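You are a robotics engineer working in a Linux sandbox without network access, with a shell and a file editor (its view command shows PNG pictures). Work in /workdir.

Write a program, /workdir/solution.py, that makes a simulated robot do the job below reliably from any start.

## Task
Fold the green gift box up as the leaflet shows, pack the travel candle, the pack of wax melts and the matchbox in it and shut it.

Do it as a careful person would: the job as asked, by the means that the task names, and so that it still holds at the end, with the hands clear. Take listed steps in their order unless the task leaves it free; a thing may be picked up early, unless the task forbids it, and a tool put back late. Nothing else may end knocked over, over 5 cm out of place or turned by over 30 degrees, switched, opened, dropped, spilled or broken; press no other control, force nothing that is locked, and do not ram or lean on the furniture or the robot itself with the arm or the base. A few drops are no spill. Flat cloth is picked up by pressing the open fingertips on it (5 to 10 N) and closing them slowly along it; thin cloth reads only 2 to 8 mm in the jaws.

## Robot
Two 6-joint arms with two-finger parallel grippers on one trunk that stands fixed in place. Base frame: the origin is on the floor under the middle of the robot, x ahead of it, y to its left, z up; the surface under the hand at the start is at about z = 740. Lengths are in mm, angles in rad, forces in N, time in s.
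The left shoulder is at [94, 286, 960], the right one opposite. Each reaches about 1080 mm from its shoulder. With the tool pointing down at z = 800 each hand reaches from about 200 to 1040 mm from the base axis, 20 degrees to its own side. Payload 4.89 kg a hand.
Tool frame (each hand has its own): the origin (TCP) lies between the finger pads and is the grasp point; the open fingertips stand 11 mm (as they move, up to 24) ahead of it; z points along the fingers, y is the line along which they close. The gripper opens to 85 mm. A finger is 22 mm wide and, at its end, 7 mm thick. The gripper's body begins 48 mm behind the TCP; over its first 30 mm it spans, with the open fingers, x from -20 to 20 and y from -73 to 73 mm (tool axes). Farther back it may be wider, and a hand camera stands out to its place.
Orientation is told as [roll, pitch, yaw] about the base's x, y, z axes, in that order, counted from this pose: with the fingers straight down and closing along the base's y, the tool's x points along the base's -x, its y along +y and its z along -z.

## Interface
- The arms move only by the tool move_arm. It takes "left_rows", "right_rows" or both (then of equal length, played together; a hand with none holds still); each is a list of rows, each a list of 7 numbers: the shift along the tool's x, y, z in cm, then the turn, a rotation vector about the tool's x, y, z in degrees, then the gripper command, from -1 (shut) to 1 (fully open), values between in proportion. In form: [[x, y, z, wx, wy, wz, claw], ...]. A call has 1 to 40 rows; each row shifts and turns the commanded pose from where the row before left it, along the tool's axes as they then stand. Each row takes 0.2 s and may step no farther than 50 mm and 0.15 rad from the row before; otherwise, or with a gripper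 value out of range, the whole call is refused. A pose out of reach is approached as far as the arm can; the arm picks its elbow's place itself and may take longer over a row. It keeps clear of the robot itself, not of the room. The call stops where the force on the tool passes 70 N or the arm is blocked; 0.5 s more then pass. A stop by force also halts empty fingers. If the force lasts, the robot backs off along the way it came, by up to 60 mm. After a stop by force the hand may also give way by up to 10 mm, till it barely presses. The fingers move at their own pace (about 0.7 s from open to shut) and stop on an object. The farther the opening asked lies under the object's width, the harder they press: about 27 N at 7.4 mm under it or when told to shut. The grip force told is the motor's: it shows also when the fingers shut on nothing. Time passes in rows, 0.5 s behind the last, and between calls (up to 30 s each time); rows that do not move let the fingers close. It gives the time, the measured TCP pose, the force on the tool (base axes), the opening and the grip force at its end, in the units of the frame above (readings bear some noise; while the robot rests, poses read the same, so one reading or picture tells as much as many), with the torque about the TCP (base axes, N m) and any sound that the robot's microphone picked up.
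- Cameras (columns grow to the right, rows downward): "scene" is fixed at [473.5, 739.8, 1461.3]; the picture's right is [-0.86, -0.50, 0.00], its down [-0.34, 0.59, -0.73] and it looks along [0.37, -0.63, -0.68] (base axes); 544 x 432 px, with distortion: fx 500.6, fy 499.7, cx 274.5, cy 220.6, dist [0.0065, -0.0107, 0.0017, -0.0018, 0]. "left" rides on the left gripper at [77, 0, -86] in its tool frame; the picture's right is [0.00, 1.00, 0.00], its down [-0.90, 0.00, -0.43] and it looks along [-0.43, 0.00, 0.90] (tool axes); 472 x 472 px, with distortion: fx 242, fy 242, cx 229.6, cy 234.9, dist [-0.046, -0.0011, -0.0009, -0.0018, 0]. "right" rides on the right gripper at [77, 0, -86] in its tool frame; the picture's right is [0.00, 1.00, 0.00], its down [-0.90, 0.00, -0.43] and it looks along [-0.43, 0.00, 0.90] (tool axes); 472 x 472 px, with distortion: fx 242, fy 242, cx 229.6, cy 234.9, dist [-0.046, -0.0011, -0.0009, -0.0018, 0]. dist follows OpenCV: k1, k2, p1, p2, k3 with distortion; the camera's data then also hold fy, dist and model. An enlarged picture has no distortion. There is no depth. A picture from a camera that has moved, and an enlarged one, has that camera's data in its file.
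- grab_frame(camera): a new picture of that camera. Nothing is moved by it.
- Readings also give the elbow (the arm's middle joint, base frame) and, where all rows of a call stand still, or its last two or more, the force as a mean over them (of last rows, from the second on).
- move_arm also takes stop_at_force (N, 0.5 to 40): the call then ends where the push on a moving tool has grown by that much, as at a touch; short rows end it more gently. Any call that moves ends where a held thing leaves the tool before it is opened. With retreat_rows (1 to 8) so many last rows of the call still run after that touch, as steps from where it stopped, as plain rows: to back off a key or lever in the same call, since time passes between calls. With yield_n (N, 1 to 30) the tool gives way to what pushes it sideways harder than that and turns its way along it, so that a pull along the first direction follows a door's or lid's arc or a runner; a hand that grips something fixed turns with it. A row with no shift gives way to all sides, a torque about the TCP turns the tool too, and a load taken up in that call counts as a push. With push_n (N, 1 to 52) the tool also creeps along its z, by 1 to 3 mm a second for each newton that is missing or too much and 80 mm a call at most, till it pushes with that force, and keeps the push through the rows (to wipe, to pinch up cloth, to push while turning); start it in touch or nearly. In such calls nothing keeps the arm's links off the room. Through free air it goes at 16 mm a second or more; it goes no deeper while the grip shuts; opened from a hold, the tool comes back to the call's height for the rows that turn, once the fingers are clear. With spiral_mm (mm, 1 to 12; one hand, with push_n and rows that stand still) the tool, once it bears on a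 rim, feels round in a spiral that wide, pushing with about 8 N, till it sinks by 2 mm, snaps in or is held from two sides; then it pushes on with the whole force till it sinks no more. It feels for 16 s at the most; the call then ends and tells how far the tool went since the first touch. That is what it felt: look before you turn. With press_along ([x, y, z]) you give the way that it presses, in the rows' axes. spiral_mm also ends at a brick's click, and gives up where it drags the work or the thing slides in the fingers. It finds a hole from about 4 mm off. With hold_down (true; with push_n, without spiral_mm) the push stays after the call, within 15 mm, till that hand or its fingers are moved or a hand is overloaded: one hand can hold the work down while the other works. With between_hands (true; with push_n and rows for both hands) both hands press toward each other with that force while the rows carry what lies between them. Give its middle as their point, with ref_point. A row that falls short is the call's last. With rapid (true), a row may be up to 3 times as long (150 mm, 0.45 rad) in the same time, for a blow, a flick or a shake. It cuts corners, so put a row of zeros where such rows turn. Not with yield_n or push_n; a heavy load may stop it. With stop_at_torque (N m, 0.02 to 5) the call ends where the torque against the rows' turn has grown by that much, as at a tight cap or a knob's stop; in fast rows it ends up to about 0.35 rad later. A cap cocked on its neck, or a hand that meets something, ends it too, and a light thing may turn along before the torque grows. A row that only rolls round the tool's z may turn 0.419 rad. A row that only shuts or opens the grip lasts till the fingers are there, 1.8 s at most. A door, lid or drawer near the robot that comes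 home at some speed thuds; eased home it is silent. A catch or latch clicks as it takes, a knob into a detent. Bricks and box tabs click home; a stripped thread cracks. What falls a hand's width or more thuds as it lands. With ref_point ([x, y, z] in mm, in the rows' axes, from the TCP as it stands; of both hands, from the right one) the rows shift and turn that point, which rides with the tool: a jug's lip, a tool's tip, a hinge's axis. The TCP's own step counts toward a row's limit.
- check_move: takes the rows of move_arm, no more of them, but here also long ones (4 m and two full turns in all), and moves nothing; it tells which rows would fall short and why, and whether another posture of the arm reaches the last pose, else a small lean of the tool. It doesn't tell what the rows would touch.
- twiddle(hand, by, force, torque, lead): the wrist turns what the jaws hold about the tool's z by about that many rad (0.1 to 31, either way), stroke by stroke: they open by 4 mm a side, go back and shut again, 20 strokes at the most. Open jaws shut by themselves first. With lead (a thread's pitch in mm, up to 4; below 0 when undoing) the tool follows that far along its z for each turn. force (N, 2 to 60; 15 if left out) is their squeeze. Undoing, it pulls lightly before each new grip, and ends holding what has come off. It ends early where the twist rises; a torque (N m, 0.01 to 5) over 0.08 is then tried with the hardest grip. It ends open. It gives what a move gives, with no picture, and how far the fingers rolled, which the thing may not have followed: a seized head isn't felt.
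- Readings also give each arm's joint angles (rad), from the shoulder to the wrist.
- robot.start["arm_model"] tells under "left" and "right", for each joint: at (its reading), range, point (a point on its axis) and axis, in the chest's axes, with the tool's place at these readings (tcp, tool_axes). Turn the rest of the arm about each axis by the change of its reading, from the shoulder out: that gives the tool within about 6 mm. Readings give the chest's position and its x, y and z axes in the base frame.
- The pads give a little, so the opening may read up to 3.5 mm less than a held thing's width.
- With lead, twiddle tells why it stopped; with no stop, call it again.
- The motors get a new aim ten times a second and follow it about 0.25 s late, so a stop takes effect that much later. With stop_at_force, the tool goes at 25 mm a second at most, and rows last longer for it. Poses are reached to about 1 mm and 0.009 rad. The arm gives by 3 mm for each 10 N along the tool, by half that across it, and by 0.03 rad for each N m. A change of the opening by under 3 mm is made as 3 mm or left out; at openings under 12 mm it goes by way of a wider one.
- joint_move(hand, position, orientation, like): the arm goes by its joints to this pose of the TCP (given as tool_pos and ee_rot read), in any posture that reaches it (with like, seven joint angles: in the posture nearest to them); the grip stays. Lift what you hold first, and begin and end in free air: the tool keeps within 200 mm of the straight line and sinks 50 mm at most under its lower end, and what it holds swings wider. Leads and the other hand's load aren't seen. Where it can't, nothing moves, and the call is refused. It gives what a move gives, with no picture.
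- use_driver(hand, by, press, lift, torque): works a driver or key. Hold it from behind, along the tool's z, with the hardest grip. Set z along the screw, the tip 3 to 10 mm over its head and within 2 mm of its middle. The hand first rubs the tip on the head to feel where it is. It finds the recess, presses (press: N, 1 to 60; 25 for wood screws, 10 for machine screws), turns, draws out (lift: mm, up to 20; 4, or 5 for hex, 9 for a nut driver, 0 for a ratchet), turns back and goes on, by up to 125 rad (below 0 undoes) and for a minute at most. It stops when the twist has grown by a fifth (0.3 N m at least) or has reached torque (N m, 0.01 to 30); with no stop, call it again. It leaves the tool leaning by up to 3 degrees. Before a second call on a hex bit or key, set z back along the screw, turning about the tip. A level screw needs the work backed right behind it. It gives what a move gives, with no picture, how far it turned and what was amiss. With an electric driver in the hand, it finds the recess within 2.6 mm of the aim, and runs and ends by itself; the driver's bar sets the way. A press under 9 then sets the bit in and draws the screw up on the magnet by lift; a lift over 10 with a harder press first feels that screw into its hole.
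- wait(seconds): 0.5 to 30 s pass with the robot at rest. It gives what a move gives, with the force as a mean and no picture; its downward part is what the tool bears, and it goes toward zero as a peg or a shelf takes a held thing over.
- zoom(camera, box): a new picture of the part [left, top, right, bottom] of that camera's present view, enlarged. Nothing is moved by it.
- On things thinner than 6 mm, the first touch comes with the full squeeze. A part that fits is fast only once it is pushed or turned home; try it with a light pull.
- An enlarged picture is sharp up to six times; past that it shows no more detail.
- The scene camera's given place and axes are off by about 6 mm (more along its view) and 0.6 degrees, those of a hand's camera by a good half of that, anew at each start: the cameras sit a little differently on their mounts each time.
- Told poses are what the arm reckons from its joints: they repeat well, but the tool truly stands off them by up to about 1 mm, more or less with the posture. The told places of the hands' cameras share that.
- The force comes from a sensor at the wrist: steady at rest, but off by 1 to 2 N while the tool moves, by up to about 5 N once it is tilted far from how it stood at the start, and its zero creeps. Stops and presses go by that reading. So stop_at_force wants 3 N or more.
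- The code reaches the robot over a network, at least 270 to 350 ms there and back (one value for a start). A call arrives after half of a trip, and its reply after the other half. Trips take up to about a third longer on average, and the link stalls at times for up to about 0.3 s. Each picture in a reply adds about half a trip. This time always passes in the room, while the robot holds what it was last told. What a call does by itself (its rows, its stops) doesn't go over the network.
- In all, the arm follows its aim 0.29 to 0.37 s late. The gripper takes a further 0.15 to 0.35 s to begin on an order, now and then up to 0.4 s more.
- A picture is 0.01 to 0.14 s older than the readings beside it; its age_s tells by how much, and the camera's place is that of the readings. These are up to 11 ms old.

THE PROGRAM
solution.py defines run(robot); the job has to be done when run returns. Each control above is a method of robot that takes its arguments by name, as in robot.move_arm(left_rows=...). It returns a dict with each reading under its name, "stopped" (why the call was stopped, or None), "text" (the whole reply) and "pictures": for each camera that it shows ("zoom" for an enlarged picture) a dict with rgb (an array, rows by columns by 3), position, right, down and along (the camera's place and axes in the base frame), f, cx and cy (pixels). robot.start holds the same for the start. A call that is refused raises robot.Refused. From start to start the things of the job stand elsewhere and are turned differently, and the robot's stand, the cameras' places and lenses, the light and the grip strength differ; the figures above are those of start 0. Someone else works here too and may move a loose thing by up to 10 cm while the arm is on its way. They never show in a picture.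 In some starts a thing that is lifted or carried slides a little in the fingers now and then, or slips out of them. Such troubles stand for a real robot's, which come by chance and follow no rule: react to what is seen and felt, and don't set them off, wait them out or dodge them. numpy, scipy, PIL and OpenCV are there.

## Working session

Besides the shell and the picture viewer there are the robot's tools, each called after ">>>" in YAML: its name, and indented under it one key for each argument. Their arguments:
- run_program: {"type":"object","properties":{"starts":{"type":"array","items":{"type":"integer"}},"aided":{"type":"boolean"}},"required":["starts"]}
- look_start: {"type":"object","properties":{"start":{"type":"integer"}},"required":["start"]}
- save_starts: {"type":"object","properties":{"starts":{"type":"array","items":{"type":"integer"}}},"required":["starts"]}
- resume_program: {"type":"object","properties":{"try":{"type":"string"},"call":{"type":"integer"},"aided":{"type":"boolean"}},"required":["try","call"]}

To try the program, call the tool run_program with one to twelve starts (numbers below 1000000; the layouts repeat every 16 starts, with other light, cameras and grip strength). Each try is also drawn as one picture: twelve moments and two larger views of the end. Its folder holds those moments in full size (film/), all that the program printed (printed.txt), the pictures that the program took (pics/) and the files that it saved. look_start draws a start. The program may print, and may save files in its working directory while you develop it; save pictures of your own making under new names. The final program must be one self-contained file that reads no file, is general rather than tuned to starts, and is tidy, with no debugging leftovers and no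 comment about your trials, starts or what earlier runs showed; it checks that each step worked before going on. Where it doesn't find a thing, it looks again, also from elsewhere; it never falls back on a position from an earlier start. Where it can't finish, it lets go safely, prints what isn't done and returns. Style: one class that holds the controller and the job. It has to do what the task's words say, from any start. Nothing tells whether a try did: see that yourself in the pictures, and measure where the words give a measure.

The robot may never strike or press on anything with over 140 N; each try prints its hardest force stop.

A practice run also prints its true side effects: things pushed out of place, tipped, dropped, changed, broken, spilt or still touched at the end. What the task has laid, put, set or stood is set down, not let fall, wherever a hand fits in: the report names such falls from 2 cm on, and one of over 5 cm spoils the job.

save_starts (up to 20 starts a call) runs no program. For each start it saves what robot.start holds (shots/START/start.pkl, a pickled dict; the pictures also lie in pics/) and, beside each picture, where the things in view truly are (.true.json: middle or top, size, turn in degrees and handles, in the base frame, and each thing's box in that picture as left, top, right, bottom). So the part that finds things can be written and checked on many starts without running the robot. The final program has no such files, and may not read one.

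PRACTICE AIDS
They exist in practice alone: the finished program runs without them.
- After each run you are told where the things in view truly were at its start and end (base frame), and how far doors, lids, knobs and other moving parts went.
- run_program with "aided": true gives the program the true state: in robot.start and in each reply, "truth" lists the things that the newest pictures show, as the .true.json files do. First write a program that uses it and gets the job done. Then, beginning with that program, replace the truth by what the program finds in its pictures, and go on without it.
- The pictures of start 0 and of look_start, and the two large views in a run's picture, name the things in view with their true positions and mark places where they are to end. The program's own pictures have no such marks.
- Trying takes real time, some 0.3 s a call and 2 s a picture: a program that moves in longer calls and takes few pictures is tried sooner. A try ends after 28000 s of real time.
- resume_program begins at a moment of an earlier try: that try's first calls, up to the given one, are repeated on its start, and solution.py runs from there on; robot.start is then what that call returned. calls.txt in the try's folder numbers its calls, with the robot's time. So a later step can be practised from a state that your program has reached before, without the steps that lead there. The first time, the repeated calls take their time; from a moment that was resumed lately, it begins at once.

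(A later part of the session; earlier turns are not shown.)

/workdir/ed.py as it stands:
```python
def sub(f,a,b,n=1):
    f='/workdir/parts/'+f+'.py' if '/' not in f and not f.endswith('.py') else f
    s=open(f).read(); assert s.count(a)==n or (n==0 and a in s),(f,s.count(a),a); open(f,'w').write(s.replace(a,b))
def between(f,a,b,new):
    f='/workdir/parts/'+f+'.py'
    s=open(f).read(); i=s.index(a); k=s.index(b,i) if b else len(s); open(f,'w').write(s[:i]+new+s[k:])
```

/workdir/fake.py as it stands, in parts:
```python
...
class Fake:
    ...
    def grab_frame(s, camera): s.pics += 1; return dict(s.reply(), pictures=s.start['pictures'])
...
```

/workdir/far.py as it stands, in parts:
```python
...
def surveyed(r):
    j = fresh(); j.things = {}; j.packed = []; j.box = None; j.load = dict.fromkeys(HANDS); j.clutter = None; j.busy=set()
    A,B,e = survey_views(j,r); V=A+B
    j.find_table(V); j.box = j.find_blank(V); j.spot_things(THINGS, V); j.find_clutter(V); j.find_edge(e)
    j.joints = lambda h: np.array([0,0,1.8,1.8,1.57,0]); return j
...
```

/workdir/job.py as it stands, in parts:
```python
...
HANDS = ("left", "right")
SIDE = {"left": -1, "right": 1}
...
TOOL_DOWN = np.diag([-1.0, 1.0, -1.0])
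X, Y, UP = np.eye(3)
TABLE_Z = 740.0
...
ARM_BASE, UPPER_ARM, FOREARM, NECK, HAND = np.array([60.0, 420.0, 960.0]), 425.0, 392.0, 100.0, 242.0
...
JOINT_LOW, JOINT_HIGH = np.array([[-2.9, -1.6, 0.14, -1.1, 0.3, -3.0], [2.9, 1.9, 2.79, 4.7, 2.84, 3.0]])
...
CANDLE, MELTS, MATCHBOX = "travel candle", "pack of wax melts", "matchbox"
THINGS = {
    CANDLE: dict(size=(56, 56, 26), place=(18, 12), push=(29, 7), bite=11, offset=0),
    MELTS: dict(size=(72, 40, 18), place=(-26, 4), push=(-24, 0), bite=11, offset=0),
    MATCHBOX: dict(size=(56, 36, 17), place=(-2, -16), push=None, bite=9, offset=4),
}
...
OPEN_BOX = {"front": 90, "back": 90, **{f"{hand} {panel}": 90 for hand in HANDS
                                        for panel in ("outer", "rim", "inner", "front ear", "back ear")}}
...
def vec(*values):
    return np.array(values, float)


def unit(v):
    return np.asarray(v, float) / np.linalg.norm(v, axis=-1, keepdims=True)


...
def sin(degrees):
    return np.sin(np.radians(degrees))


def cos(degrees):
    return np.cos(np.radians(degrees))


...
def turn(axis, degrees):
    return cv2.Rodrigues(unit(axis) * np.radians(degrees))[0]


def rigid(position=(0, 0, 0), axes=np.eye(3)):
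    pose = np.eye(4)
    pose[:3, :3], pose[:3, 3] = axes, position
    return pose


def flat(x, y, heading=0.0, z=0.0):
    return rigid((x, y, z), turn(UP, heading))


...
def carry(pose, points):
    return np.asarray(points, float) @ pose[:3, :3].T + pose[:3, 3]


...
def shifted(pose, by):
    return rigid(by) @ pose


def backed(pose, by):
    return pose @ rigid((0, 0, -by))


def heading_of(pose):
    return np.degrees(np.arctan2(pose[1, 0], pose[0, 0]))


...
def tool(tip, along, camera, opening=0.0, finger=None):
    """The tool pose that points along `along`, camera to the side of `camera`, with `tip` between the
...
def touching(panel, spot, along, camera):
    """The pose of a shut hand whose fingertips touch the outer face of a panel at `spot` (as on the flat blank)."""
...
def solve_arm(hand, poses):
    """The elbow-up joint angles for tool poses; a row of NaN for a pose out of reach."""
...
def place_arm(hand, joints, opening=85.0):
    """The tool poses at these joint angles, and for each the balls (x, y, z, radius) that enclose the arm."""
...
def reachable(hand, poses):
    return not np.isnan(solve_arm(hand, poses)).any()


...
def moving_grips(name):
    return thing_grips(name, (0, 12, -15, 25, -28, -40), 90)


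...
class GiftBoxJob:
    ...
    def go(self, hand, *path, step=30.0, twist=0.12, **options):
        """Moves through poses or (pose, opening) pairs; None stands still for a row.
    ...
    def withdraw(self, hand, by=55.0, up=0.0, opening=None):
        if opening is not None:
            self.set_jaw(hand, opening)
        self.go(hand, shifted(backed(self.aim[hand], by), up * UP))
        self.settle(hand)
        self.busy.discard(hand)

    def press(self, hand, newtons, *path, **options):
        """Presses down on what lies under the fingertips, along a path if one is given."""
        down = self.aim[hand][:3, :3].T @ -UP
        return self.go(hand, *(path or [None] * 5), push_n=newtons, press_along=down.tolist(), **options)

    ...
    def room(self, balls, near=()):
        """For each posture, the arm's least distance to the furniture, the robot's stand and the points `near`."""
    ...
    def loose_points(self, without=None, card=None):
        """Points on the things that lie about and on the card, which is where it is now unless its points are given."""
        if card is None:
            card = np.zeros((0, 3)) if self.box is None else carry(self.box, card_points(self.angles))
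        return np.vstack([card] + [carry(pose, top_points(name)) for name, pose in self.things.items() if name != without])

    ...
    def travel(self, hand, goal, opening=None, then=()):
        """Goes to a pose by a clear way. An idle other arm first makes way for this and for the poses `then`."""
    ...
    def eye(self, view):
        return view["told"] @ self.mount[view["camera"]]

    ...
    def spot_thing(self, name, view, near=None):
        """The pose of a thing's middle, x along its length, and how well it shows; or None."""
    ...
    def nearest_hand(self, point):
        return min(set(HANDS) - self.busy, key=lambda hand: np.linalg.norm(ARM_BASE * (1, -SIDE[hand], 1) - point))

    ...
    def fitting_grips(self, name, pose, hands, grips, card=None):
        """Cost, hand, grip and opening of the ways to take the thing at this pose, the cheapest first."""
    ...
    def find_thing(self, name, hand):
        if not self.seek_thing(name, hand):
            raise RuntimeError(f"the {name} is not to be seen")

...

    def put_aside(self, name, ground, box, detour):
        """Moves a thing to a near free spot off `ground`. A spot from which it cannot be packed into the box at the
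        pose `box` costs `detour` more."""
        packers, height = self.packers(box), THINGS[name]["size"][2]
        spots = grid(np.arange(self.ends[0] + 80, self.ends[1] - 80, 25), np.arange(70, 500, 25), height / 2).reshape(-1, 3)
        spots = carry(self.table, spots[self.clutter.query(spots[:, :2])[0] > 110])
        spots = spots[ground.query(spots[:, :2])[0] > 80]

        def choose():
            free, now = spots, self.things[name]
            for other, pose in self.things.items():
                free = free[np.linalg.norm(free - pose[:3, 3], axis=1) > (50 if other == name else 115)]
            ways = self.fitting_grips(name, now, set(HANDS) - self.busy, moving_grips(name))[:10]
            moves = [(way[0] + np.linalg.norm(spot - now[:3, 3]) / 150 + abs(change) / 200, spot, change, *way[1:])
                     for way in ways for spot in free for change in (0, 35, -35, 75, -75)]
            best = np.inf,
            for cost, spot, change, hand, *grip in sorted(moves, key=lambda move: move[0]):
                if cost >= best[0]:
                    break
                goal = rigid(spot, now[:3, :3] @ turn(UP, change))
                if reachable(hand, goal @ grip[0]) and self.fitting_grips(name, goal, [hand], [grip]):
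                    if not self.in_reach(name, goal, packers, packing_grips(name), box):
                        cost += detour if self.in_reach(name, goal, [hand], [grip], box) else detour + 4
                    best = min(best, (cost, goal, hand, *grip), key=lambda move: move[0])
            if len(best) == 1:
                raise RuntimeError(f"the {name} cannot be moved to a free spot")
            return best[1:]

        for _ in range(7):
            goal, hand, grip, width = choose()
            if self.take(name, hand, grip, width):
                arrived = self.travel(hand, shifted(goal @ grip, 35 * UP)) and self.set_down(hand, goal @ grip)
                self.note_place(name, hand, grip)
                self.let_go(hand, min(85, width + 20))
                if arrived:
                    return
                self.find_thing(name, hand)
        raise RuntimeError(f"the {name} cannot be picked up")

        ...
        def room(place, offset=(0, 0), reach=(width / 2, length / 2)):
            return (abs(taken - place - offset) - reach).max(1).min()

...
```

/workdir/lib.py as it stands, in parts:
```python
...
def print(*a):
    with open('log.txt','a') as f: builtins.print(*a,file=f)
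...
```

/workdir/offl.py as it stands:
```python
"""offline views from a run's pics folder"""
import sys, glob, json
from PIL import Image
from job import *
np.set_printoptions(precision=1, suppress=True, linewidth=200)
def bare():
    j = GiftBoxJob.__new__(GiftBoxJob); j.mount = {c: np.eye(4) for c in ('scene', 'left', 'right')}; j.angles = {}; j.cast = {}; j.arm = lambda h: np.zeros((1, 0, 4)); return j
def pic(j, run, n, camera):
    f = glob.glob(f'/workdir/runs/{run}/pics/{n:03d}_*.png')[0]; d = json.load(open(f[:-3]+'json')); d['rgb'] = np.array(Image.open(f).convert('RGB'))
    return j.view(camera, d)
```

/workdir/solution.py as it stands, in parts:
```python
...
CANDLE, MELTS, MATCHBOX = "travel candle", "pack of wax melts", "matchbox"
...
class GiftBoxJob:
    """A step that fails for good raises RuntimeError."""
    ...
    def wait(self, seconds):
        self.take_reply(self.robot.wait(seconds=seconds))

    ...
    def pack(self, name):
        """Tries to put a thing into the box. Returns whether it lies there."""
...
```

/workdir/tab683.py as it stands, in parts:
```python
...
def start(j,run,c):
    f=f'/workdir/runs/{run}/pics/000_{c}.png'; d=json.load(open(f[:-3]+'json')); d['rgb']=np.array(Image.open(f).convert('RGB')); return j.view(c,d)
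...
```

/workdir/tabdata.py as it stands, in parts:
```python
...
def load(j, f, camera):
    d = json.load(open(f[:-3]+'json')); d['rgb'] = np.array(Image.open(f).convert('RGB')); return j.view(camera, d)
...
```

```bash
cd /workdir; python3 - <<'EOF'
from ed import *
sub('f_things','''    def put_aside(self, name, ground, box, detour):
''','''    def draw_nearer(self, name):
        """Slides a thing that no grip fits towards the robot, with the shut fingertips pressed on its top."""
        middle, near = self.things[name][:3, 3], self.loose_points(name)
        hand, others = self.nearest_hand(middle), cKDTree(near[:, :2])
        outward = unit((middle - ARM_BASE * (1, -SIDE[hand], 1)) * (1, 1, 0))
        top = rigid(middle + THINGS[name]["size"][2] / 2 * UP, TOOL_DOWN)
        for swerve, short, lean in itertools.product((0, 35, -35, 70, -70), (3, 9, 14), (20, 40, 55)):
            shift, along = -90 * turn(UP, swerve) @ outward, sin(lean) * outward - cos(lean) * UP
            at = touching(shifted(top, -short * outward), (0, 0), along, UP)
            path = [shifted(backed(at, 50), 20 * UP), shifted(at, 5 * UP), at, shifted(at, shift)]
            lane = middle + np.outer((0.5, 0.75, 1), shift)
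            free = others.query(lane[:, :2])[0].min() > 45 and carry(np.linalg.inv(self.table), lane)[:, 1].min() > 70
            if free and reachable(hand, path) and self.room(place_arm(hand, solve_arm(hand, path), 0)[1], near).min() > 0:
                self.travel(hand, path[0], 0, then=path)
                self.go(hand, path[1], step=10)
                self.press(hand, 8)
                self.press(hand, 8, shifted(self.aim[hand], shift), step=8)
                self.withdraw(hand, 40, 30)
                self.things[name] = shifted(self.things[name], shift)
                return self.find_thing(name, hand)
        raise RuntimeError(f"the {name} is out of reach")

    def put_aside(self, name, ground, box, detour):
''')
sub('f_things','''        def choose():
''','''        def choose(ways):
''')
sub('f_things','''            ways = self.fitting_grips(name, now, set(HANDS) - self.busy, moving_grips(name))[:10]
''','')
sub('f_things','''            goal, hand, grip, width = choose()
''','''            fitting = self.fitting_grips(name, self.things[name], set(HANDS) - self.busy, moving_grips(name))
            if not fitting:
                self.draw_nearer(name)
                continue
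            goal, hand, grip, width = choose(fitting[:10])
''')
EOF
./build; cat > far2.py <<'EOF'
from far import *
for run,box in (('084_start723',flat(742,145,-90,TABLE_Z)),('082_start678',None)):
    j=surveyed(run); j.box=j.table@flat(j.ends.mean(),100); j.angles=dict(OPEN_BOX); del j.things[CANDLE]
    log=[]; j.travel=lambda h,p,*a,**k: log.append((h,p,k['then'])); j.go=j.press=j.withdraw=j.find_thing=lambda *a,**k: None; j.aim={h:np.eye(4) for h in HANDS}
    p0=j.things[MELTS].copy(); print(run,p0[:3,3])
    for dy in range(100,-101,-20):
        row=''
        for dx in range(-100,101,10):
            if np.hypot(dx,dy)>101: row+=' '; continue
            j.things[MELTS]=shifted(p0,(dx,dy,0))
            if j.fitting_grips(MELTS,j.things[MELTS],HANDS,moving_grips(MELTS)): row+='g'; continue
            try: j.draw_nearer(MELTS); row+='r' if j.fitting_grips(MELTS,j.things[MELTS],HANDS,moving_grips(MELTS)) else 'R'
            except RuntimeError: row+='X'
        print(row)
j=surveyed('084_start723'); j.box=flat(742,145,-90,TABLE_Z); j.angles=dict(OPEN_BOX); del j.things[CANDLE]; j.things[MELTS]=flat(1113,-157,124.7,749)
j.travel=lambda h,p,*a,**k: print(h,k['then'][2],solve_arm(h,k['then'])[:,2]); j.go=j.press=j.withdraw=j.find_thing=lambda *a,**k: None; j.aim={h:np.eye(4) for h in HANDS}
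j.draw_nearer(MELTS)
EOF
python3 far2.py
```

```text
084_start723 [1039.  -177.7  749. ]
         ggg         
    gggggggggXXXX    
  ggggggggggggXXXXX  
 gggggggggggggXXXXXX 
 ggggggggggggggXXXXX 
gggggggggggggggXXXXXX
 XgggggggggggggXXXXX 
 gggggggggggggggXXXX 
  ggggggggggggggXXX  
    ggggggggggggX    
         ggg         
082_start678 [1003.7  -23.8  749. ]
         XXX         
    ggggggXXXXXXX    
  ggggggggXXXXXXXXX  
 ggggggggggXXXXXXXXX 
 gggggggggggXXXXXXXX 
gggggggggggggXXXXXXXX
 ggggggggggggXXXXXXX 
 gggggggggggggXXXXXX 
  ggggggggggggXXXXX  
    gggggggggggXX    
         ggg         Traceback (most recent call last):
  File "/workdir/far2.py", line 17, in <module>
    j.draw_nearer(MELTS)
    ~~~~~~~~~~~~~^^^^^^^
  File "/workdir/job.py", line 1430, in draw_nearer
    raise RuntimeError(f"the {name} is out of reach")
RuntimeError: the pack of wax melts is out of reach
```

```bash
cd /workdir; python3 - <<'EOF'
from far import *
j=surveyed('084_start723'); j.box=flat(742,145,-90,TABLE_Z); j.angles=dict(OPEN_BOX); del j.things[CANDLE]
for x in (1090,1113):
  middle=vec(x,-157,749); hand='right'; near=j.loose_points(MELTS)
  outward = unit((middle - ARM_BASE * (1, -SIDE[hand], 1)) * (1, 1, 0)); top = rigid(middle + 9 * UP, TOOL_DOWN)
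  for short,lean in itertools.product((3,14),(40,55)):
    shift, along = -90 * outward, sin(lean) * outward - cos(lean) * UP
    at = touching(shifted(top, -short * outward), (0, 0), along, UP)
    path = [shifted(backed(at, 50), 20 * UP), shifted(at, 5 * UP), at, shifted(at, shift)]
    J=solve_arm(hand,path); print(x,short,lean,at[:3,3],J[:,2].round(2).tolist(),J[3].round(2).tolist())
for cam in (1,-1):
  for az in (0,10):
    along=vec(sin(55)*cos(az),sin(55)*sin(az),-cos(55)); print(cam,az,solve_arm('right',tool((60+1050,-420,759),along,cam*UP)).round(2).tolist())
print(JOINT_LOW,JOINT_HIGH)
EOF
python3 - <<'EOF'
import pickle
d=pickle.load(open('/workdir/shots/0/start.pkl','rb'))
for k in d['arm_model']['right']['joints'] if 'joints' in d['arm_model']['right'] else d['arm_model']['right']: print(k)
EOF
```

```text
1090 3 40 [1080.3 -159.5  783.5] [nan, nan, nan, nan] [nan, nan, nan, nan, nan, nan]
1090 3 55 [1074.2 -161.   780.8] [nan, nan, nan, nan] [nan, nan, nan, nan, nan, nan]
1090 14 40 [1069.6 -162.2  783.5] [nan, nan, nan, nan] [nan, nan, nan, nan, nan, nan]
1090 14 55 [1063.6 -163.7  780.8] [nan, nan, nan, nan] [nan, nan, nan, nan, nan, nan]
1113 3 40 [1103.3 -159.4  783.5] [nan, nan, nan, nan] [nan, nan, nan, nan, nan, nan]
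1113 3 55 [1097.2 -160.9  780.8] [nan, nan, nan, nan] [nan, nan, nan, nan, nan, nan]
1113 14 40 [1092.6 -162.1  783.5] [nan, nan, nan, nan] [nan, nan, nan, nan, nan, nan]
1113 14 55 [1086.5 -163.6  780.8] [nan, nan, nan, nan] [nan, nan, nan, nan, nan, nan]
1 0 [[nan, nan, nan, nan, nan, nan]]
1 10 [[-0.21, 1.43, 0.64, 2.99, 1.26, 2.92]]
-1 0 [[-0.16, 1.43, 0.65, 3.03, 1.44, -0.09]]
-1 10 [[-0.21, 1.43, 0.64, 2.99, 1.26, -0.23]]
[-2.9 -1.6  0.1 -1.1  0.3 -3. ] [2.9 1.9 2.8 4.7 2.8 3. ]
at
range
point
axis
slides
tcp
tool_axes
```

```bash
cd /workdir; python3 - <<'EOF'
from ed import *
sub('f_things','''            shift, along = -90 * turn(UP, swerve) @ outward, sin(lean) * outward - cos(lean) * UP
''','''            shift = -90 * turn(UP, swerve) @ outward
            along = sin(lean) * turn(UP, 13 * SIDE[hand]) @ outward - cos(lean) * UP
''')
EOF
./build; python3 far2.py; python3 - <<'EOF'
import pickle
d=pickle.load(open('/workdir/shots/0/start.pkl','rb')); print(d['arm_model']['right']['range'])
EOF
```

```text
084_start723 [1039.  -177.7  749. ]
         ggg         
    gggggggggrrrr    
  ggggggggggggrrrrX  
 gggggggggggggrrrrrX 
 ggggggggggggggrrrrX 
gggggggggggggggrrrrrX
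 Xgggggggggggggrrrrr 
 gggggggggggggggrrrr 
  ggggggggggggggrrr  
    ggggggggggggr    
         ggg         
082_start678 [1003.7  -23.8  749. ]
         XXX         
    ggggggXXXXXXX    
  ggggggggXXXXXXXXX  
 ggggggggggXXXXXXXXX 
 gggggggggggrrrrrrXX 
gggggggggggggrrrrrXXX
 ggggggggggggrrrrrrX 
 gggggggggggggrrrrrr 
  ggggggggggggrrrrr  
    gggggggggggrr    
         ggg         
right [[   0.5    0.5    0.7 1098.3]
 [   0.3   -0.9    0.4 -163.8]
 [   0.8   -0.    -0.6  780.8]
 [   0.     0.     0.     1. ]] [0.7 0.2 0.1 1. ]
[[-2.96706, 2.96706], [-1.65806, 1.95477], [0.0, 0.0], [0.03491, 2.86234], [-1.15192, 4.76475], [-2.96706, 2.96706], [-3.05433, 3.05433]]
```

```bash
cd /workdir; sed -i 's/itertools.product((0, 35, -35, 70, -70), (3, 9, 14), (20, 40, 55))/itertools.product((0, 35, -35, 70, -70, 100, -100), (3, 9, 14), (20, 40, 55))/' parts/f_things.py; ./build; cp solution.py good_084.py; cp job.py solution.py; python3 far2.py | head -12
```

```text
084_start723 [1039.  -177.7  749. ]
         ggg         
    gggggggggrrrr    
  ggggggggggggrrrrX  
 gggggggggggggrrrrrX 
 ggggggggggggggrrrrX 
gggggggggggggggrrrrrX
 rgggggggggggggrrrrr 
 gggggggggggggggrrrr 
  ggggggggggggggrrr  
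    ggggggggggggr    
         ggg         
```

>>> run_program:
  starts: [723]

```text
start 723: the program ran to its end; ended at 1029 s after 361 calls; force stops 0; side effects: none; picture: runs/085_start723/film.png
truly, at the start (base frame, mm): green gift box middle [780.0, 157.0, 741.0], turned 42.0 degrees; travel candle middle [991.0, 484.0, 753.0], turned -35.0 degrees; green gift box inside top [777.0, 160.0, 742.0], turned 42.0 degrees; pack of wax melts middle [1047.0, -182.0, 749.0], turned 122.0 degrees; matchbox middle [910.0, -184.0, 748.0], turned 138.0 degrees; green gift box tuck flap middle [617.0, 340.0, 741.0], turned to -0.0 degrees (shut 90.0, open 0.0); green gift box lid middle [670.0, 281.0, 741.0], turned to -0.0 degrees (shut 90.0, open 0.0); green gift box right lid wing middle [747.0, 351.0, 741.0], turned to 0.0 degrees (shut 90.0, open 0.0); green gift box left lid wing middle [590.0, 212.0, 741.0], turned to -0.0 degrees (shut 90.0, open 0.0); green gift box left front ear middle [750.0, 21.0, 741.0], turned to -0.0 degrees (shut 90.0, open 0.0); green gift box left inner wall middle [641.0, 34.0, 741.0], turned to 0.0 degrees (shut 90.0, open 0.0); green gift box back wall middle [724.0, 219.0, 741.0], turned to -0.0 degrees (shut 90.0, open 0.0); green gift box left wall top middle [665.0, 55.0, 741.0], turned to -0.0 degrees (shut 90.0, open 0.0); green gift box right back ear middle [809.0, 292.0, 741.0], turned to 0.0 degrees (shut 90.0, open 0.0); green gift box left outer wall middle [689.0, 76.0, 741.0], turned to -0.0 degrees (shut 90.0, open 0.0); green gift box left back ear middle [642.0, 144.0, 741.0], turned to 0.0 degrees (shut 90.0, open 0.0)
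truly, at the end (base frame, mm): green gift box middle [742.0, 143.0, 741.0], turned -89.0 degrees; travel candle middle [756.0, 96.0, 755.0], turned -43.0 degrees; green gift box inside top [746.0, 143.0, 742.0], turned -89.0 degrees; pack of wax melts middle [745.0, 196.0, 751.0], turned 176.0 degrees; green gift box right wall top middle [743.0, 55.0, 801.0], turned to 89.7 degrees (shut 90.0, open 0.0); green gift box right outer wall middle [743.0, 52.0, 771.0], turned to 89.6 degrees (shut 90.0, open 0.0); green gift box right lid wing middle [742.0, 61.0, 777.0], turned to 90.5 degrees (shut 90.0, open 0.0); green gift box right inner wall middle [743.0, 57.0, 772.0], turned to 90.6 degrees (shut 90.0, open 0.0); green gift box right back ear middle [772.0, 55.0, 769.0], turned to 89.9 degrees (shut 90.0, open 0.0); green gift box lid middle [742.0, 143.0, 799.0], turned to 91.0 degrees (shut 90.0, open 0.0); green gift box front wall middle [688.0, 143.0, 771.0], turned to 89.3 degrees (shut 90.0, open 0.0); green gift box tuck flap middle [690.0, 143.0, 770.0], turned to 88.6 degrees (shut 90.0, open 0.0); green gift box back wall middle [795.0, 144.0, 771.0], turned to 91.1 degrees (shut 90.0, open 0.0); green gift box left wall top middle [741.0, 232.0, 801.0], turned to 87.2 degrees (shut 90.0, open 0.0); green gift box left back ear middle [770.0, 232.0, 769.0], turned to 89.5 degrees (shut 90.0, open 0.0); green gift box left lid wing middle [741.0, 225.0, 777.0], turned to 90.9 degrees (shut 90.0, open 0.0)
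truly, parts that move: green gift box tuck flap turns from 90 (shut) to 0 (open) degrees: -0 at the start, -0.1 to 121.6 on the way, 88.6 at the end; green gift box lid turns from 90 (shut) to 0 (open) degrees: -0 at the start, -16.7 to 91 on the way, 91 at the end; green gift box right lid wing turns from 90 (shut) to 0 (open) degrees: 0 at the start, 0 to 154.2 on the way, 90.5 at the end; green gift box left lid wing turns from 90 (shut) to 0 (open) degrees: -0 at the start, -0 to 154.7 on the way, 90.9 at the end; green gift box left front ear turns from 90 (shut) to 0 (open) degrees: -0 at the start, -3.9 to 154.7 on the way, 89.5 at the end; green gift box left inner wall turns from 90 (shut) to 0 (open) degrees: 0 at the start, 0 to 96.7 on the way, 92.9 at the end; green gift box back wall turns from 90 (shut) to 0 (open) degrees: -0 at the start, -1.9 to 137.5 on the way, 91.1 at the end; green gift box left wall top turns from 90 (shut) to 0 (open) degrees: -0 at the start, -0 to 102.2 on the way, 87.2 at the end
The box is folded, packed and shut.
```

```bash
cd /workdir; ls runs/085_start723/pics | grep png | tail -32 | tr '\n' ' '; python3 - <<'EOF'
from offl import *
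import pickle,os
j=bare(); j.table=pickle.load(open('/tmp/tab_ref.pkl','rb'))[3]; j.ends=vec(-600,600); j.things={}
ns=[]
for f in sorted(glob.glob('runs/085_start723/pics/*.png')):
    n=int(os.path.basename(f)[:3])
    if 290<n<380:
        v=pic(j,'085_start723',n,'right'); r=j.spot_thing(MELTS,v,flat(1000,-170)); print(n,v['position'],None if r is None else (r[0][:3,3],round(heading_of(r[0]))))
EOF
```

```text
179_zoom.png 187_zoom.png 188_zoom.png 198_zoom.png 199_zoom.png 231_zoom.png 232_zoom.png 258_zoom.png 259_zoom.png 266_zoom.png 267_zoom.png 270_zoom.png 287_zoom.png 288_zoom.png 290_zoom.png 292_zoom.png 306_zoom.png 322_zoom.png 323_zoom.png 325_zoom.png 327_zoom.png 340_zoom.png 353_zoom.png 354_zoom.png 365_zoom.png 366_zoom.png 379_zoom.png 380_zoom.png 391_zoom.png 392_zoom.png 407_zoom.png 408_zoom.png 292 [1017.4, -199.9, 974.1] (array([1051.6, -183. ,  749. ]), 122)
306 [698.6, -78.6, 953.5] None
322 [647.8, 142.7, 1164.4] None
323 [486.3, 815.3, 1418.7] None
325 [832.6, -261.7, 967.6] None
327 [858.4, -241.4, 968.4] None
340 [694.3, -97.1, 953.9] None
353 [648.1, 144.1, 1164.5] None
354 [486.3, 815.3, 1418.7] None
365 [597.1, 65.1, 1139.9] None
366 [486.3, 815.3, 1418.7] None
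379 [603.6, 239.9, 1130.3] None
```

```bash
cd /workdir; cat > rake_solution.py <<'EOF'
import sys, os; sys.path.insert(0,'/workdir')
def run(robot):
    here=os.getcwd(); os.chdir('/workdir')
    import far
    from job import GiftBoxJob, flat, TABLE_Z, OPEN_BOX, CANDLE, MELTS, MATCHBOX, HANDS, heading_of
    s=far.surveyed('084_start723'); os.chdir(here)
    class R:
        start=dict(robot.wait(seconds=0.5), pictures={c: robot.grab_frame(camera=c)['pictures'][c] for c in ('scene','left','right')})
        def __getattr__(self,k): return getattr(robot,k)
    j=GiftBoxJob(R()); j.table,j.ends,j.clutter,j.things,j.cast=s.table,s.ends,s.clutter,s.things,s.cast
    j.box=flat(742,145,-90,TABLE_Z); j.angles=dict(OPEN_BOX); j.packed=[CANDLE]; j.things[CANDLE]=flat(759,98,0,755); j.closer='right'; j.calibrated=True
    j.things[MELTS]=flat(1113.5,-157.6,124.7,749)
    send=j.send
    def logged(hand,goals,options):
        r=send(hand,goals,options); print(hand,len(goals),list(options),r,j.now[hand+'_tool_pos'],j.now[hand+'_ft_force'],round(j.now[hand+'_joint angles'][3],2),j.things[MELTS][:2,3].round()); return r
    j.send=logged
    for _ in range(5):
        if j.pack(MELTS): print('packed'); break
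EOF
cp rake_solution.py solution.py
```

```text
(no output)
```

>>> resume_program:
  try: "084_start723"
  call: 261

```text
start 723: the program ran to its end; ended at 832 s after 45 calls; force stops 0; side effects: none; picture: runs/086_start723/film.png
truly, at the start (base frame, mm): green gift box middle [780.0, 157.0, 741.0], turned 42.0 degrees; travel candle middle [991.0, 484.0, 753.0], turned -35.0 degrees; green gift box inside top [777.0, 160.0, 742.0], turned 42.0 degrees; pack of wax melts middle [1047.0, -182.0, 749.0], turned 122.0 degrees; matchbox middle [910.0, -184.0, 748.0], turned 138.0 degrees; green gift box tuck flap middle [617.0, 340.0, 741.0], turned to -0.0 degrees (shut 90.0, open 0.0); green gift box lid middle [670.0, 281.0, 741.0], turned to -0.0 degrees (shut 90.0, open 0.0); green gift box right lid wing middle [747.0, 351.0, 741.0], turned to 0.0 degrees (shut 90.0, open 0.0); green gift box left lid wing middle [590.0, 212.0, 741.0], turned to -0.0 degrees (shut 90.0, open 0.0); green gift box left front ear middle [750.0, 21.0, 741.0], turned to -0.0 degrees (shut 90.0, open 0.0); green gift box left inner wall middle [641.0, 34.0, 741.0], turned to 0.0 degrees (shut 90.0, open 0.0); green gift box back wall middle [724.0, 219.0, 741.0], turned to -0.0 degrees (shut 90.0, open 0.0); green gift box left wall top middle [665.0, 55.0, 741.0], turned to -0.0 degrees (shut 90.0, open 0.0); green gift box right back ear middle [809.0, 292.0, 741.0], turned to 0.0 degrees (shut 90.0, open 0.0); green gift box left outer wall middle [689.0, 76.0, 741.0], turned to -0.0 degrees (shut 90.0, open 0.0); green gift box left back ear middle [642.0, 144.0, 741.0], turned to 0.0 degrees (shut 90.0, open 0.0)
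truly, at the end (base frame, mm): green gift box middle [742.0, 145.0, 741.0], turned -90.0 degrees; travel candle middle [759.0, 98.0, 755.0], turned -68.0 degrees; green gift box inside top [746.0, 145.0, 742.0], turned -90.0 degrees; pack of wax melts middle [751.0, 194.0, 751.0], turned -179.0 degrees; matchbox middle [910.0, -184.0, 748.0], turned 138.0 degrees; green gift box left lid wing middle [799.0, 250.0, 855.0], turned to 0.6 degrees (shut 90.0, open 0.0); green gift box tuck flap middle [800.0, 145.0, 933.0], turned to 0.6 degrees (shut 90.0, open 0.0); green gift box left wall top middle [743.0, 234.0, 801.0], turned to 88.6 degrees (shut 90.0, open 0.0); green gift box left outer wall middle [743.0, 236.0, 771.0], turned to 89.5 degrees (shut 90.0, open 0.0); green gift box right lid wing middle [798.0, 40.0, 855.0], turned to 0.1 degrees (shut 90.0, open 0.0); green gift box left inner wall middle [743.0, 231.0, 772.0], turned to 90.7 degrees (shut 90.0, open 0.0); green gift box lid middle [798.0, 145.0, 853.0], turned to -1.1 degrees (shut 90.0, open 0.0); green gift box right wall top middle [742.0, 57.0, 801.0], turned to 89.0 degrees (shut 90.0, open 0.0); green gift box front wall middle [689.0, 146.0, 771.0], turned to 89.4 degrees (shut 90.0, open 0.0); green gift box back wall middle [796.0, 145.0, 771.0], turned to 89.4 degrees (shut 90.0, open 0.0); green gift box right inner wall middle [742.0, 59.0, 772.0], turned to 90.4 degrees (shut 90.0, open 0.0)
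truly, parts that move: green gift box tuck flap turns from 90 (shut) to 0 (open) degrees: -0 at the start, -0.1 to 1 on the way, 0.6 at the end; green gift box lid turns from 90 (shut) to 0 (open) degrees: -0 at the start, -1.1 to 0.4 on the way, -1.1 at the end; green gift box right lid wing turns from 90 (shut) to 0 (open) degrees: 0 at the start, 0 to 0.1 on the way, 0.1 at the end; green gift box left lid wing turns from 90 (shut) to 0 (open) degrees: -0 at the start, -0 to 0.7 on the way, 0.6 at the end; green gift box left front ear turns from 90 (shut) to 0 (open) degrees: -0 at the start, -4.3 to 153.9 on the way, 89.5 at the end; green gift box left inner wall turns from 90 (shut) to 0 (open) degrees: 0 at the start, 0 to 101.3 on the way, 90.7 at the end; green gift box back wall turns from 90 (shut) to 0 (open) degrees: -0 at the start, -1.5 to 137.5 on the way, 89.4 at the end; green gift box left wall top turns from 90 (shut) to 0 (open) degrees: -0 at the start, -0 to 102.5 on the way, 88.6 at the end
[1003.0, -188.2, 785.8] [-0.4, 0.2, -0.4] 0.64 [1017. -177.]
right 6 ['stop_at_force'] (None, 6) [1011.9, -180.7, 760.8] [-0.5, -0.8, -0.1] 0.55 [1017. -177.]
right 3 [] (None, 3) [1011.9, -180.7, 761.2] [-0.8, -1.1, 1.3] 0.55 [1017. -177.]
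right 3 [] (None, 3) [1011.9, -180.7, 795.4] [0.3, -0.6, -1.0] 0.55 [1017. -177.]
right 10 [] (None, 10) [952.3, -302.8, 795.5] [0.2, 0.1, 0.2] 1.04 [1017. -177.]
right 8 ['stop_at_force'] (None, 8) [951.9, -303.3, 770.0] [-0.2, -0.4, -1.1] 1.04 [1017. -177.]
right 8 ['stop_at_force'] ("stopped in row 8 (right hand): the force on the tool changed by as much as was asked; the commanded pose now lies on the row's line, as far along as the tool got", 8) [951.6, -303.4, 761.2] [-0.1, -0.4, 0.7] 1.05 [1017. -177.]
right 3 [] (None, 3) [951.7, -303.4, 761.2] [0.2, 0.0, 0.4] 1.05 [ 957. -299.]
right 2 [] (None, 2) [943.3, -310.5, 813.6] [-0.2, -0.9, -0.8] 1.09 [ 957. -299.]
right 14 [] (None, 14) [940.9, -281.1, 881.6] [-0.5, -0.6, -0.5] 0.64 [ 957. -299.]
right 4 [] (None, 4) [955.0, -284.9, 796.8] [0.0, -0.7, 0.4] 0.63 [ 961. -292.]
right 6 ['stop_at_force'] (None, 6) [957.9, -288.4, 769.0] [0.3, -0.5, 0.7] 0.63 [ 961. -292.]
right 3 [] (None, 3) [957.8, -288.3, 769.3] [0.1, -0.6, 1.8] 0.63 [ 961. -292.]
right 3 [] (None, 3) [957.7, -288.3, 803.7] [-0.4, -0.7, -1.0] 0.61 [ 961. -292.]
left 11 [] (None, 11) [676.6, 415.3, 1064.0] [0.0, -0.8, 0.0] 1.46 [ 961. -292.]
right 27 [] (None, 27) [701.8, 170.7, 859.9] [0.0, -0.3, 0.1] 0.86 [ 961. -292.]
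right 4 [] (None, 4) [737.5, 170.6, 831.9] [-0.3, 0.4, -0.3] 0.72 [ 961. -292.]
right 16 ['stop_at_force'] (None, 16) [741.8, 171.2, 779.5] [-0.3, -0.5, -0.1] 0.73 [ 961. -292.]
right 8 ['stop_at_force'] ("stopped in row 8 (right hand): the force on the tool changed by as much as was asked; the commanded pose now lies on the row's line, as far along as the tool got", 8) [742.2, 170.9, 771.2] [0.6, -0.8, 0.5] 0.73 [ 961. -292.]
right 3 [] (None, 3) [742.2, 170.9, 771.2] [0.8, -0.9, 0.4] 0.73 [746. 171.]
right 1 ['stop_at_force'] (None, 1) [742.3, 171.0, 769.5] [0.1, -0.6, -0.1] 0.73 [746. 171.]
right 9 [] (None, 9) [740.2, 183.7, 779.9] [-0.1, 0.0, -0.6] 1.09 [746. 171.]
right 1 [] (None, 1) [740.5, 179.0, 780.1] [-0.2, 0.0, -0.1] 1.1 [746. 171.]
right 3 [] (None, 3) [727.2, 135.6, 851.4] [-0.8, -0.4, -0.4] 1.25 [746. 171.]
right 10 [] (None, 10) [716.3, 82.1, 1095.4] [-0.3, 0.3, -0.2] 0.84 [746. 171.]
right 4 [] (None, 4) [701.8, 22.8, 1192.8] [-0.4, 0.3, -0.2] 0.86 [746. 171.]
packed
```

```bash
cd /workdir; cp job.py solution.py; head -14 runs/086_start723/printed.txt | cut -c1-220
```

```text
right 8 [] (None, 8) [1056.2, -184.4, 829.4] [-0.4, -0.3, 0.1] 0.73 [1114. -158.]
right 6 [] (None, 6) [1093.2, -165.1, 785.9] [-0.5, 0.0, -0.3] 0.28 [1114. -158.]
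right 5 ['push_n', 'press_along'] (None, 5) [1093.3, -165.5, 780.6] [-2.3, -0.7, 8.1] 0.26 [1114. -158.]
right 12 ['push_n', 'press_along'] (None, 12) [1006.8, -187.5, 780.5] [3.3, 2.0, 6.4] 0.99 [1114. -158.]
right 3 [] (None, 3) [976.5, -202.4, 828.2] [-0.3, 0.2, -0.7] 1.18 [1114. -158.]
right 8 [] (None, 8) [902.4, -245.6, 1019.6] [0.2, -0.3, -0.5] 0.82 [1026. -179.]
right 27 [] (None, 27) [985.3, -214.1, 865.0] [-0.1, 0.2, 0.7] 0.76 [1028. -180.]
right 4 [] (None, 4) [1003.0, -188.2, 785.8] [-0.4, 0.2, -0.4] 0.64 [1017. -177.]
right 6 ['stop_at_force'] (None, 6) [1011.9, -180.7, 760.8] [-0.5, -0.8, -0.1] 0.55 [1017. -177.]
right 3 [] (None, 3) [1011.9, -180.7, 761.2] [-0.8, -1.1, 1.3] 0.55 [1017. -177.]
right 3 [] (None, 3) [1011.9, -180.7, 795.4] [0.3, -0.6, -1.0] 0.55 [1017. -177.]
right 10 [] (None, 10) [952.3, -302.8, 795.5] [0.2, 0.1, 0.2] 1.04 [1017. -177.]
right 8 ['stop_at_force'] (None, 8) [951.9, -303.3, 770.0] [-0.2, -0.4, -1.1] 1.04 [1017. -177.]
right 8 ['stop_at_force'] ("stopped in row 8 (right hand): the force on the tool changed by as much as was asked; the commanded pose now lies on the row's line, as far along as the tool got", 8) [951.6, -303.4, 761.2] [-
```

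```bash
cd /workdir; cmp job.py solution.py; grep -n -i -E "start [0-9]|trial|debug|todo|open\(|pickle|truth|earlier|layout" solution.py; python3 - <<'EOF'
import ast,re,collections
s=open('/workdir/solution.py').read(); t=ast.parse(s)
names=[n.name for n in ast.walk(t) if isinstance(n,ast.FunctionDef)]+[x.id for n in t.body if isinstance(n,ast.Assign) for x in ast.walk(n.targets[0]) if isinstance(x,ast.Name)]
print('unused',[n for n in names if len(re.findall(r'\b'+n+r'\b',s))<2], 'longest',max(map(len,s.split('\n'))))
EOF
cp solution.py good_087.py
```

```text
1034:                for trial in (values + change, values - change):
1035:                    score = cover(trial)
1037:                        best, values = score, trial
unused ['__init__'] longest 135
```

>>> run_program:
  starts: [736,739,742,743,744,745,746,747,748,749,750,753]

```text
start 736: the program ran to its end; ended at 935 s after 331 calls; force stops 0; side effects: none; picture: runs/087_start736/film.png
truly, at the start (base frame, mm): green gift box middle [723.0, 197.0, 741.0], turned -80.0 degrees; travel candle middle [932.0, 410.0, 753.0], turned -36.0 degrees; green gift box inside top [727.0, 198.0, 742.0], turned -80.0 degrees; pack of wax melts middle [807.0, -87.0, 749.0], turned -152.0 degrees; matchbox middle [899.0, -40.0, 748.0], turned -161.0 degrees; green gift box left front ear middle [624.0, 293.0, 741.0], turned to -0.0 degrees (shut 90.0, open 0.0); green gift box left inner wall middle [692.0, 379.0, 741.0], turned to 0.0 degrees (shut 90.0, open 0.0); green gift box left wall top middle [697.0, 348.0, 741.0], turned to 0.0 degrees (shut 90.0, open 0.0); green gift box right inner wall middle [754.0, 14.0, 741.0], turned to 0.0 degrees (shut 90.0, open 0.0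); green gift box left outer wall middle [703.0, 316.0, 741.0], turned to -0.0 degrees (shut 90.0, open 0.0); green gift box front wall middle [641.0, 183.0, 741.0], turned to 0.0 degrees (shut 90.0, open 0.0); green gift box right front ear middle [661.0, 73.0, 741.0], turned to -0.0 degrees (shut 90.0, open 0.0); green gift box right wall top middle [749.0, 46.0, 741.0], turned to 0.0 degrees (shut 90.0, open 0.0); green gift box right outer wall middle [743.0, 78.0, 741.0], turned to -0.0 degrees (shut 90.0, open 0.0); green gift box left back ear middle [785.0, 321.0, 741.0], turned to 0.0 degrees (shut 90.0, open 0.0); green gift box right back ear middle [823.0, 100.0, 741.0], turned to 0.0 degrees (shut 90.0, open 0.0)
truly, at the end (base frame, mm): green gift box middle [693.0, 195.0, 741.0], turned -90.0 degrees; travel candle middle [708.0, 149.0, 755.0], turned -44.0 degrees; green gift box inside top [697.0, 195.0, 742.0], turned -90.0 degrees; pack of wax melts middle [699.0, 246.0, 751.0], turned 179.0 degrees; green gift box right wall top middle [694.0, 107.0, 801.0], turned to 89.2 degrees (shut 90.0, open 0.0); green gift box right front ear middle [663.0, 107.0, 770.0], turned to 90.0 degrees (shut 90.0, open 0.0); green gift box right outer wall middle [694.0, 104.0, 771.0], turned to 89.6 degrees (shut 90.0, open 0.0); green gift box right lid wing middle [693.0, 113.0, 777.0], turned to 90.7 degrees (shut 90.0, open 0.0); green gift box right inner wall middle [694.0, 109.0, 772.0], turned to 91.1 degrees (shut 90.0, open 0.0); green gift box lid middle [693.0, 195.0, 799.0], turned to 91.0 degrees (shut 90.0, open 0.0); green gift box front wall middle [639.0, 195.0, 771.0], turned to 89.2 degrees (shut 90.0, open 0.0); green gift box tuck flap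 middle [641.0, 195.0, 770.0], turned to 88.6 degrees (shut 90.0, open 0.0); green gift box back wall middle [746.0, 196.0, 771.0], turned to 91.2 degrees (shut 90.0, open 0.0); green gift box left wall top middle [693.0, 284.0, 801.0], turned to 89.3 degrees (shut 90.0, open 0.0); pillar candle middle [1160.0, 650.0, 800.0], turned 180.0 degrees; green gift box left lid wing middle [692.0, 277.0, 777.0], turned to 93.0 degrees (shut 90.0, open 0.0)
truly, parts that move: green gift box left front ear turns from 90 (shut) to 0 (open) degrees: -0 at the start, -1.3 to 154.9 on the way, 89.5 at the end; green gift box left inner wall turns from 90 (shut) to 0 (open) degrees: 0 at the start, 0 to 106.4 on the way, 90.9 at the end; green gift box left wall top turns from 90 (shut) to 0 (open) degrees: 0 at the start, 0 to 101.6 on the way, 89.3 at the end; green gift box right inner wall turns from 90 (shut) to 0 (open) degrees: 0 at the start, 0 to 105.4 on the way, 91.1 at the end; green gift box left outer wall turns from 90 (shut) to 0 (open) degrees: -0 at the start, -0.9 to 90.5 on the way, 89.6 at the end; green gift box front wall turns from 90 (shut) to 0 (open) degrees: 0 at the start, -15.9 to 141.8 on the way, 89.2 at the end; green gift box right front ear turns from 90 (shut) to 0 (open) degrees: -0 at the start, -4.6 to 158.3 on the way, 90 at the end; green gift box right wall top turns from 90 (shut) to 0 (open) degrees: 0 at the start, 0 to 101 on the way, 89.2 at the end
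The box is folded, packed and shut.

start 739: the program ran to its end; ended at 1036 s after 361 calls; force stops 0; side effects: none; picture: runs/087_start739/film.png
truly, at the start (base frame, mm): green gift box middle [780.0, 157.0, 741.0], turned 42.0 degrees; travel candle middle [991.0, 484.0, 753.0], turned -35.0 degrees; green gift box inside top [777.0, 160.0, 742.0], turned 42.0 degrees; pack of wax melts middle [1047.0, -182.0, 749.0], turned 122.0 degrees; matchbox middle [910.0, -184.0, 748.0], turned 138.0 degrees; green gift box tuck flap middle [617.0, 340.0, 741.0], turned to -0.0 degrees (shut 90.0, open 0.0); green gift box left inner wall middle [641.0, 34.0, 741.0], turned to 0.0 degrees (shut 90.0, open 0.0); green gift box left front ear middle [750.0, 21.0, 741.0], turned to -0.0 degrees (shut 90.0, open 0.0); green gift box left lid wing middle [590.0, 212.0, 741.0], turned to -0.0 degrees (shut 90.0, open 0.0); green gift box lid middle [670.0, 281.0, 741.0], turned to -0.0 degrees (shut 90.0, open 0.0); green gift box left wall top middle [665.0, 55.0, 741.0], turned to -0.0 degrees (shut 90.0, open 0.0); green gift box left outer wall middle [689.0, 76.0, 741.0], turned to -0.0 degrees (shut 90.0, open 0.0); green gift box right lid wing middle [747.0, 351.0, 741.0], turned to 0.0 degrees (shut 90.0, open 0.0); green gift box left back ear middle [642.0, 144.0, 741.0], turned to 0.0 degrees (shut 90.0, open 0.0); green gift box back wall middle [724.0, 219.0, 741.0], turned to -0.0 degrees (shut 90.0, open 0.0); green gift box front wall middle [835.0, 94.0, 741.0], turned to 0.0 degrees (shut 90.0, open 0.0)
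truly, at the end (base frame, mm): green gift box middle [743.0, 154.0, 741.0], turned -89.0 degrees; travel candle middle [759.0, 108.0, 755.0], turned -67.0 degrees; matchbox middle [729.0, 158.0, 750.0], turned -179.0 degrees; green gift box right wall top middle [744.0, 65.0, 801.0], turned to 89.0 degrees (shut 90.0, open 0.0); green gift box right front ear middle [714.0, 65.0, 770.0], turned to 89.8 degrees (shut 90.0, open 0.0); green gift box right outer wall middle [744.0, 63.0, 771.0], turned to 89.6 degrees (shut 90.0, open 0.0); green gift box right lid wing middle [744.0, 72.0, 777.0], turned to 90.8 degrees (shut 90.0, open 0.0); green gift box right inner wall middle [744.0, 68.0, 772.0], turned to 91.2 degrees (shut 90.0, open 0.0); green gift box right back ear middle [773.0, 66.0, 769.0], turned to 90.0 degrees (shut 90.0, open 0.0); green gift box lid middle [743.0, 154.0, 799.0], turned to 91.1 degrees (shut 90.0, open 0.0); green gift box front wall middle [689.0, 154.0, 771.0], turned to 89.4 degrees (shut 90.0, open 0.0); green gift box tuck flap middle [691.0, 154.0, 770.0], turned to 88.5 degrees (shut 90.0, open 0.0); green gift box left wall top middle [742.0, 243.0, 801.0], turned to 89.3 degrees (shut 90.0, open 0.0); green gift box left back ear middle [772.0, 243.0, 769.0], turned to 89.5 degrees (shut 90.0, open 0.0); green gift box back wall middle [796.0, 155.0, 771.0], turned to 91.0 degrees (shut 90.0, open 0.0); green gift box left outer wall middle [742.0, 245.0, 771.0], turned to 89.6 degrees (shut 90.0, open 0.0)
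truly, parts that move: green gift box tuck flap turns from 90 (shut) to 0 (open) degrees: -0 at the start, -0.1 to 118.6 on the way, 88.5 at the end; green gift box left inner wall turns from 90 (shut) to 0 (open) degrees: 0 at the start, 0 to 95.9 on the way, 90.9 at the end; green gift box left front ear turns from 90 (shut) to 0 (open) degrees: -0 at the start, -4.5 to 155.1 on the way, 89.5 at the end; green gift box left lid wing turns from 90 (shut) to 0 (open) degrees: -0 at the start, -0 to 154.7 on the way, 91.9 at the end; green gift box lid turns from 90 (shut) to 0 (open) degrees: -0 at the start, -26.8 to 91.1 on the way, 91.1 at the end; green gift box left wall top turns from 90 (shut) to 0 (open) degrees: -0 at the start, -0 to 102.5 on the way, 89.3 at the end; green gift box left outer wall turns from 90 (shut) to 0 (open) degrees: -0 at the start, -0.4 to 90.5 on the way, 89.6 at the end; green gift box right lid wing turns from 90 (shut) to 0 (open) degrees: 0 at the start, 0 to 153.5 on the way, 90.8 at the end
The box is folded, packed and shut.

start 742: the program ran to its end; ended at 924 s after 321 calls; force stops 0; side effects: none; picture: runs/087_start742/film.png
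truly, at the start (base frame, mm): green gift box middle [744.0, 217.0, 741.0], turned -105.0 degrees; travel candle middle [986.0, 442.0, 753.0], turned -69.0 degrees; green gift box inside top [748.0, 216.0, 742.0], turned -105.0 degrees; pack of wax melts middle [1007.0, -22.0, 749.0], turned 54.0 degrees; matchbox middle [962.0, -208.0, 748.0], turned 145.0 degrees; green gift box left front ear middle [693.0, 346.0, 741.0], turned to -0.0 degrees (shut 90.0, open 0.0); green gift box front wall middle [664.0, 238.0, 741.0], turned to 0.0 degrees (shut 90.0, open 0.0); green gift box right front ear middle [637.0, 129.0, 741.0], turned to -0.0 degrees (shut 90.0, open 0.0); green gift box left outer wall middle [775.0, 334.0, 741.0], turned to -0.0 degrees (shut 90.0, open 0.0); green gift box left wall top middle [783.0, 365.0, 741.0], turned to 0.0 degrees (shut 90.0, open 0.0); green gift box right inner wall middle [698.0, 38.0, 741.0], turned to 0.0 degrees (shut 90.0, open 0.0); green gift box left inner wall middle [791.0, 396.0, 741.0], turned to 0.0 degrees (shut 90.0, open 0.0); green gift box right wall top middle [706.0, 69.0, 741.0], turned to 0.0 degrees (shut 90.0, open 0.0)
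truly, at the end (base frame, mm): green gift box middle [742.0, 163.0, 741.0], turned -90.0 degrees; travel candle middle [758.0, 117.0, 755.0], turned -76.0 degrees; green gift box right wall top middle [743.0, 74.0, 801.0], turned to 88.6 degrees (shut 90.0, open 0.0); green gift box right front ear middle [712.0, 74.0, 770.0], turned to 89.7 degrees (shut 90.0, open 0.0); green gift box right outer wall middle [743.0, 72.0, 771.0], turned to 89.6 degrees (shut 90.0, open 0.0); green gift box right lid wing middle [742.0, 81.0, 777.0], turned to 91.3 degrees (shut 90.0, open 0.0); green gift box right inner wall middle [743.0, 77.0, 772.0], turned to 91.8 degrees (shut 90.0, open 0.0); green gift box lid middle [742.0, 163.0, 799.0], turned to 91.1 degrees (shut 90.0, open 0.0); green gift box front wall middle [688.0, 163.0, 771.0], turned to 89.3 degrees (shut 90.0, open 0.0); green gift box tuck flap middle [690.0, 163.0, 770.0], turned to 88.5 degrees (shut 90.0, open 0.0); green gift box left wall top middle [742.0, 252.0, 801.0], turned to 89.4 degrees (shut 90.0, open 0.0); green gift box left back ear middle [771.0, 252.0, 769.0], turned to 89.5 degrees (shut 90.0, open 0.0); green gift box back wall middle [795.0, 163.0, 771.0], turned to 91.1 degrees (shut 90.0, open 0.0); green gift box left outer wall middle [742.0, 254.0, 771.0], turned to 89.6 degrees (shut 90.0, open 0.0); green gift box left inner wall middle [742.0, 249.0, 772.0], turned to 90.7 degrees (shut 90.0, open 0.0); green gift box left lid wing middle [741.0, 245.0, 777.0], turned to 90.9 degrees (shut 90.0, open 0.0)
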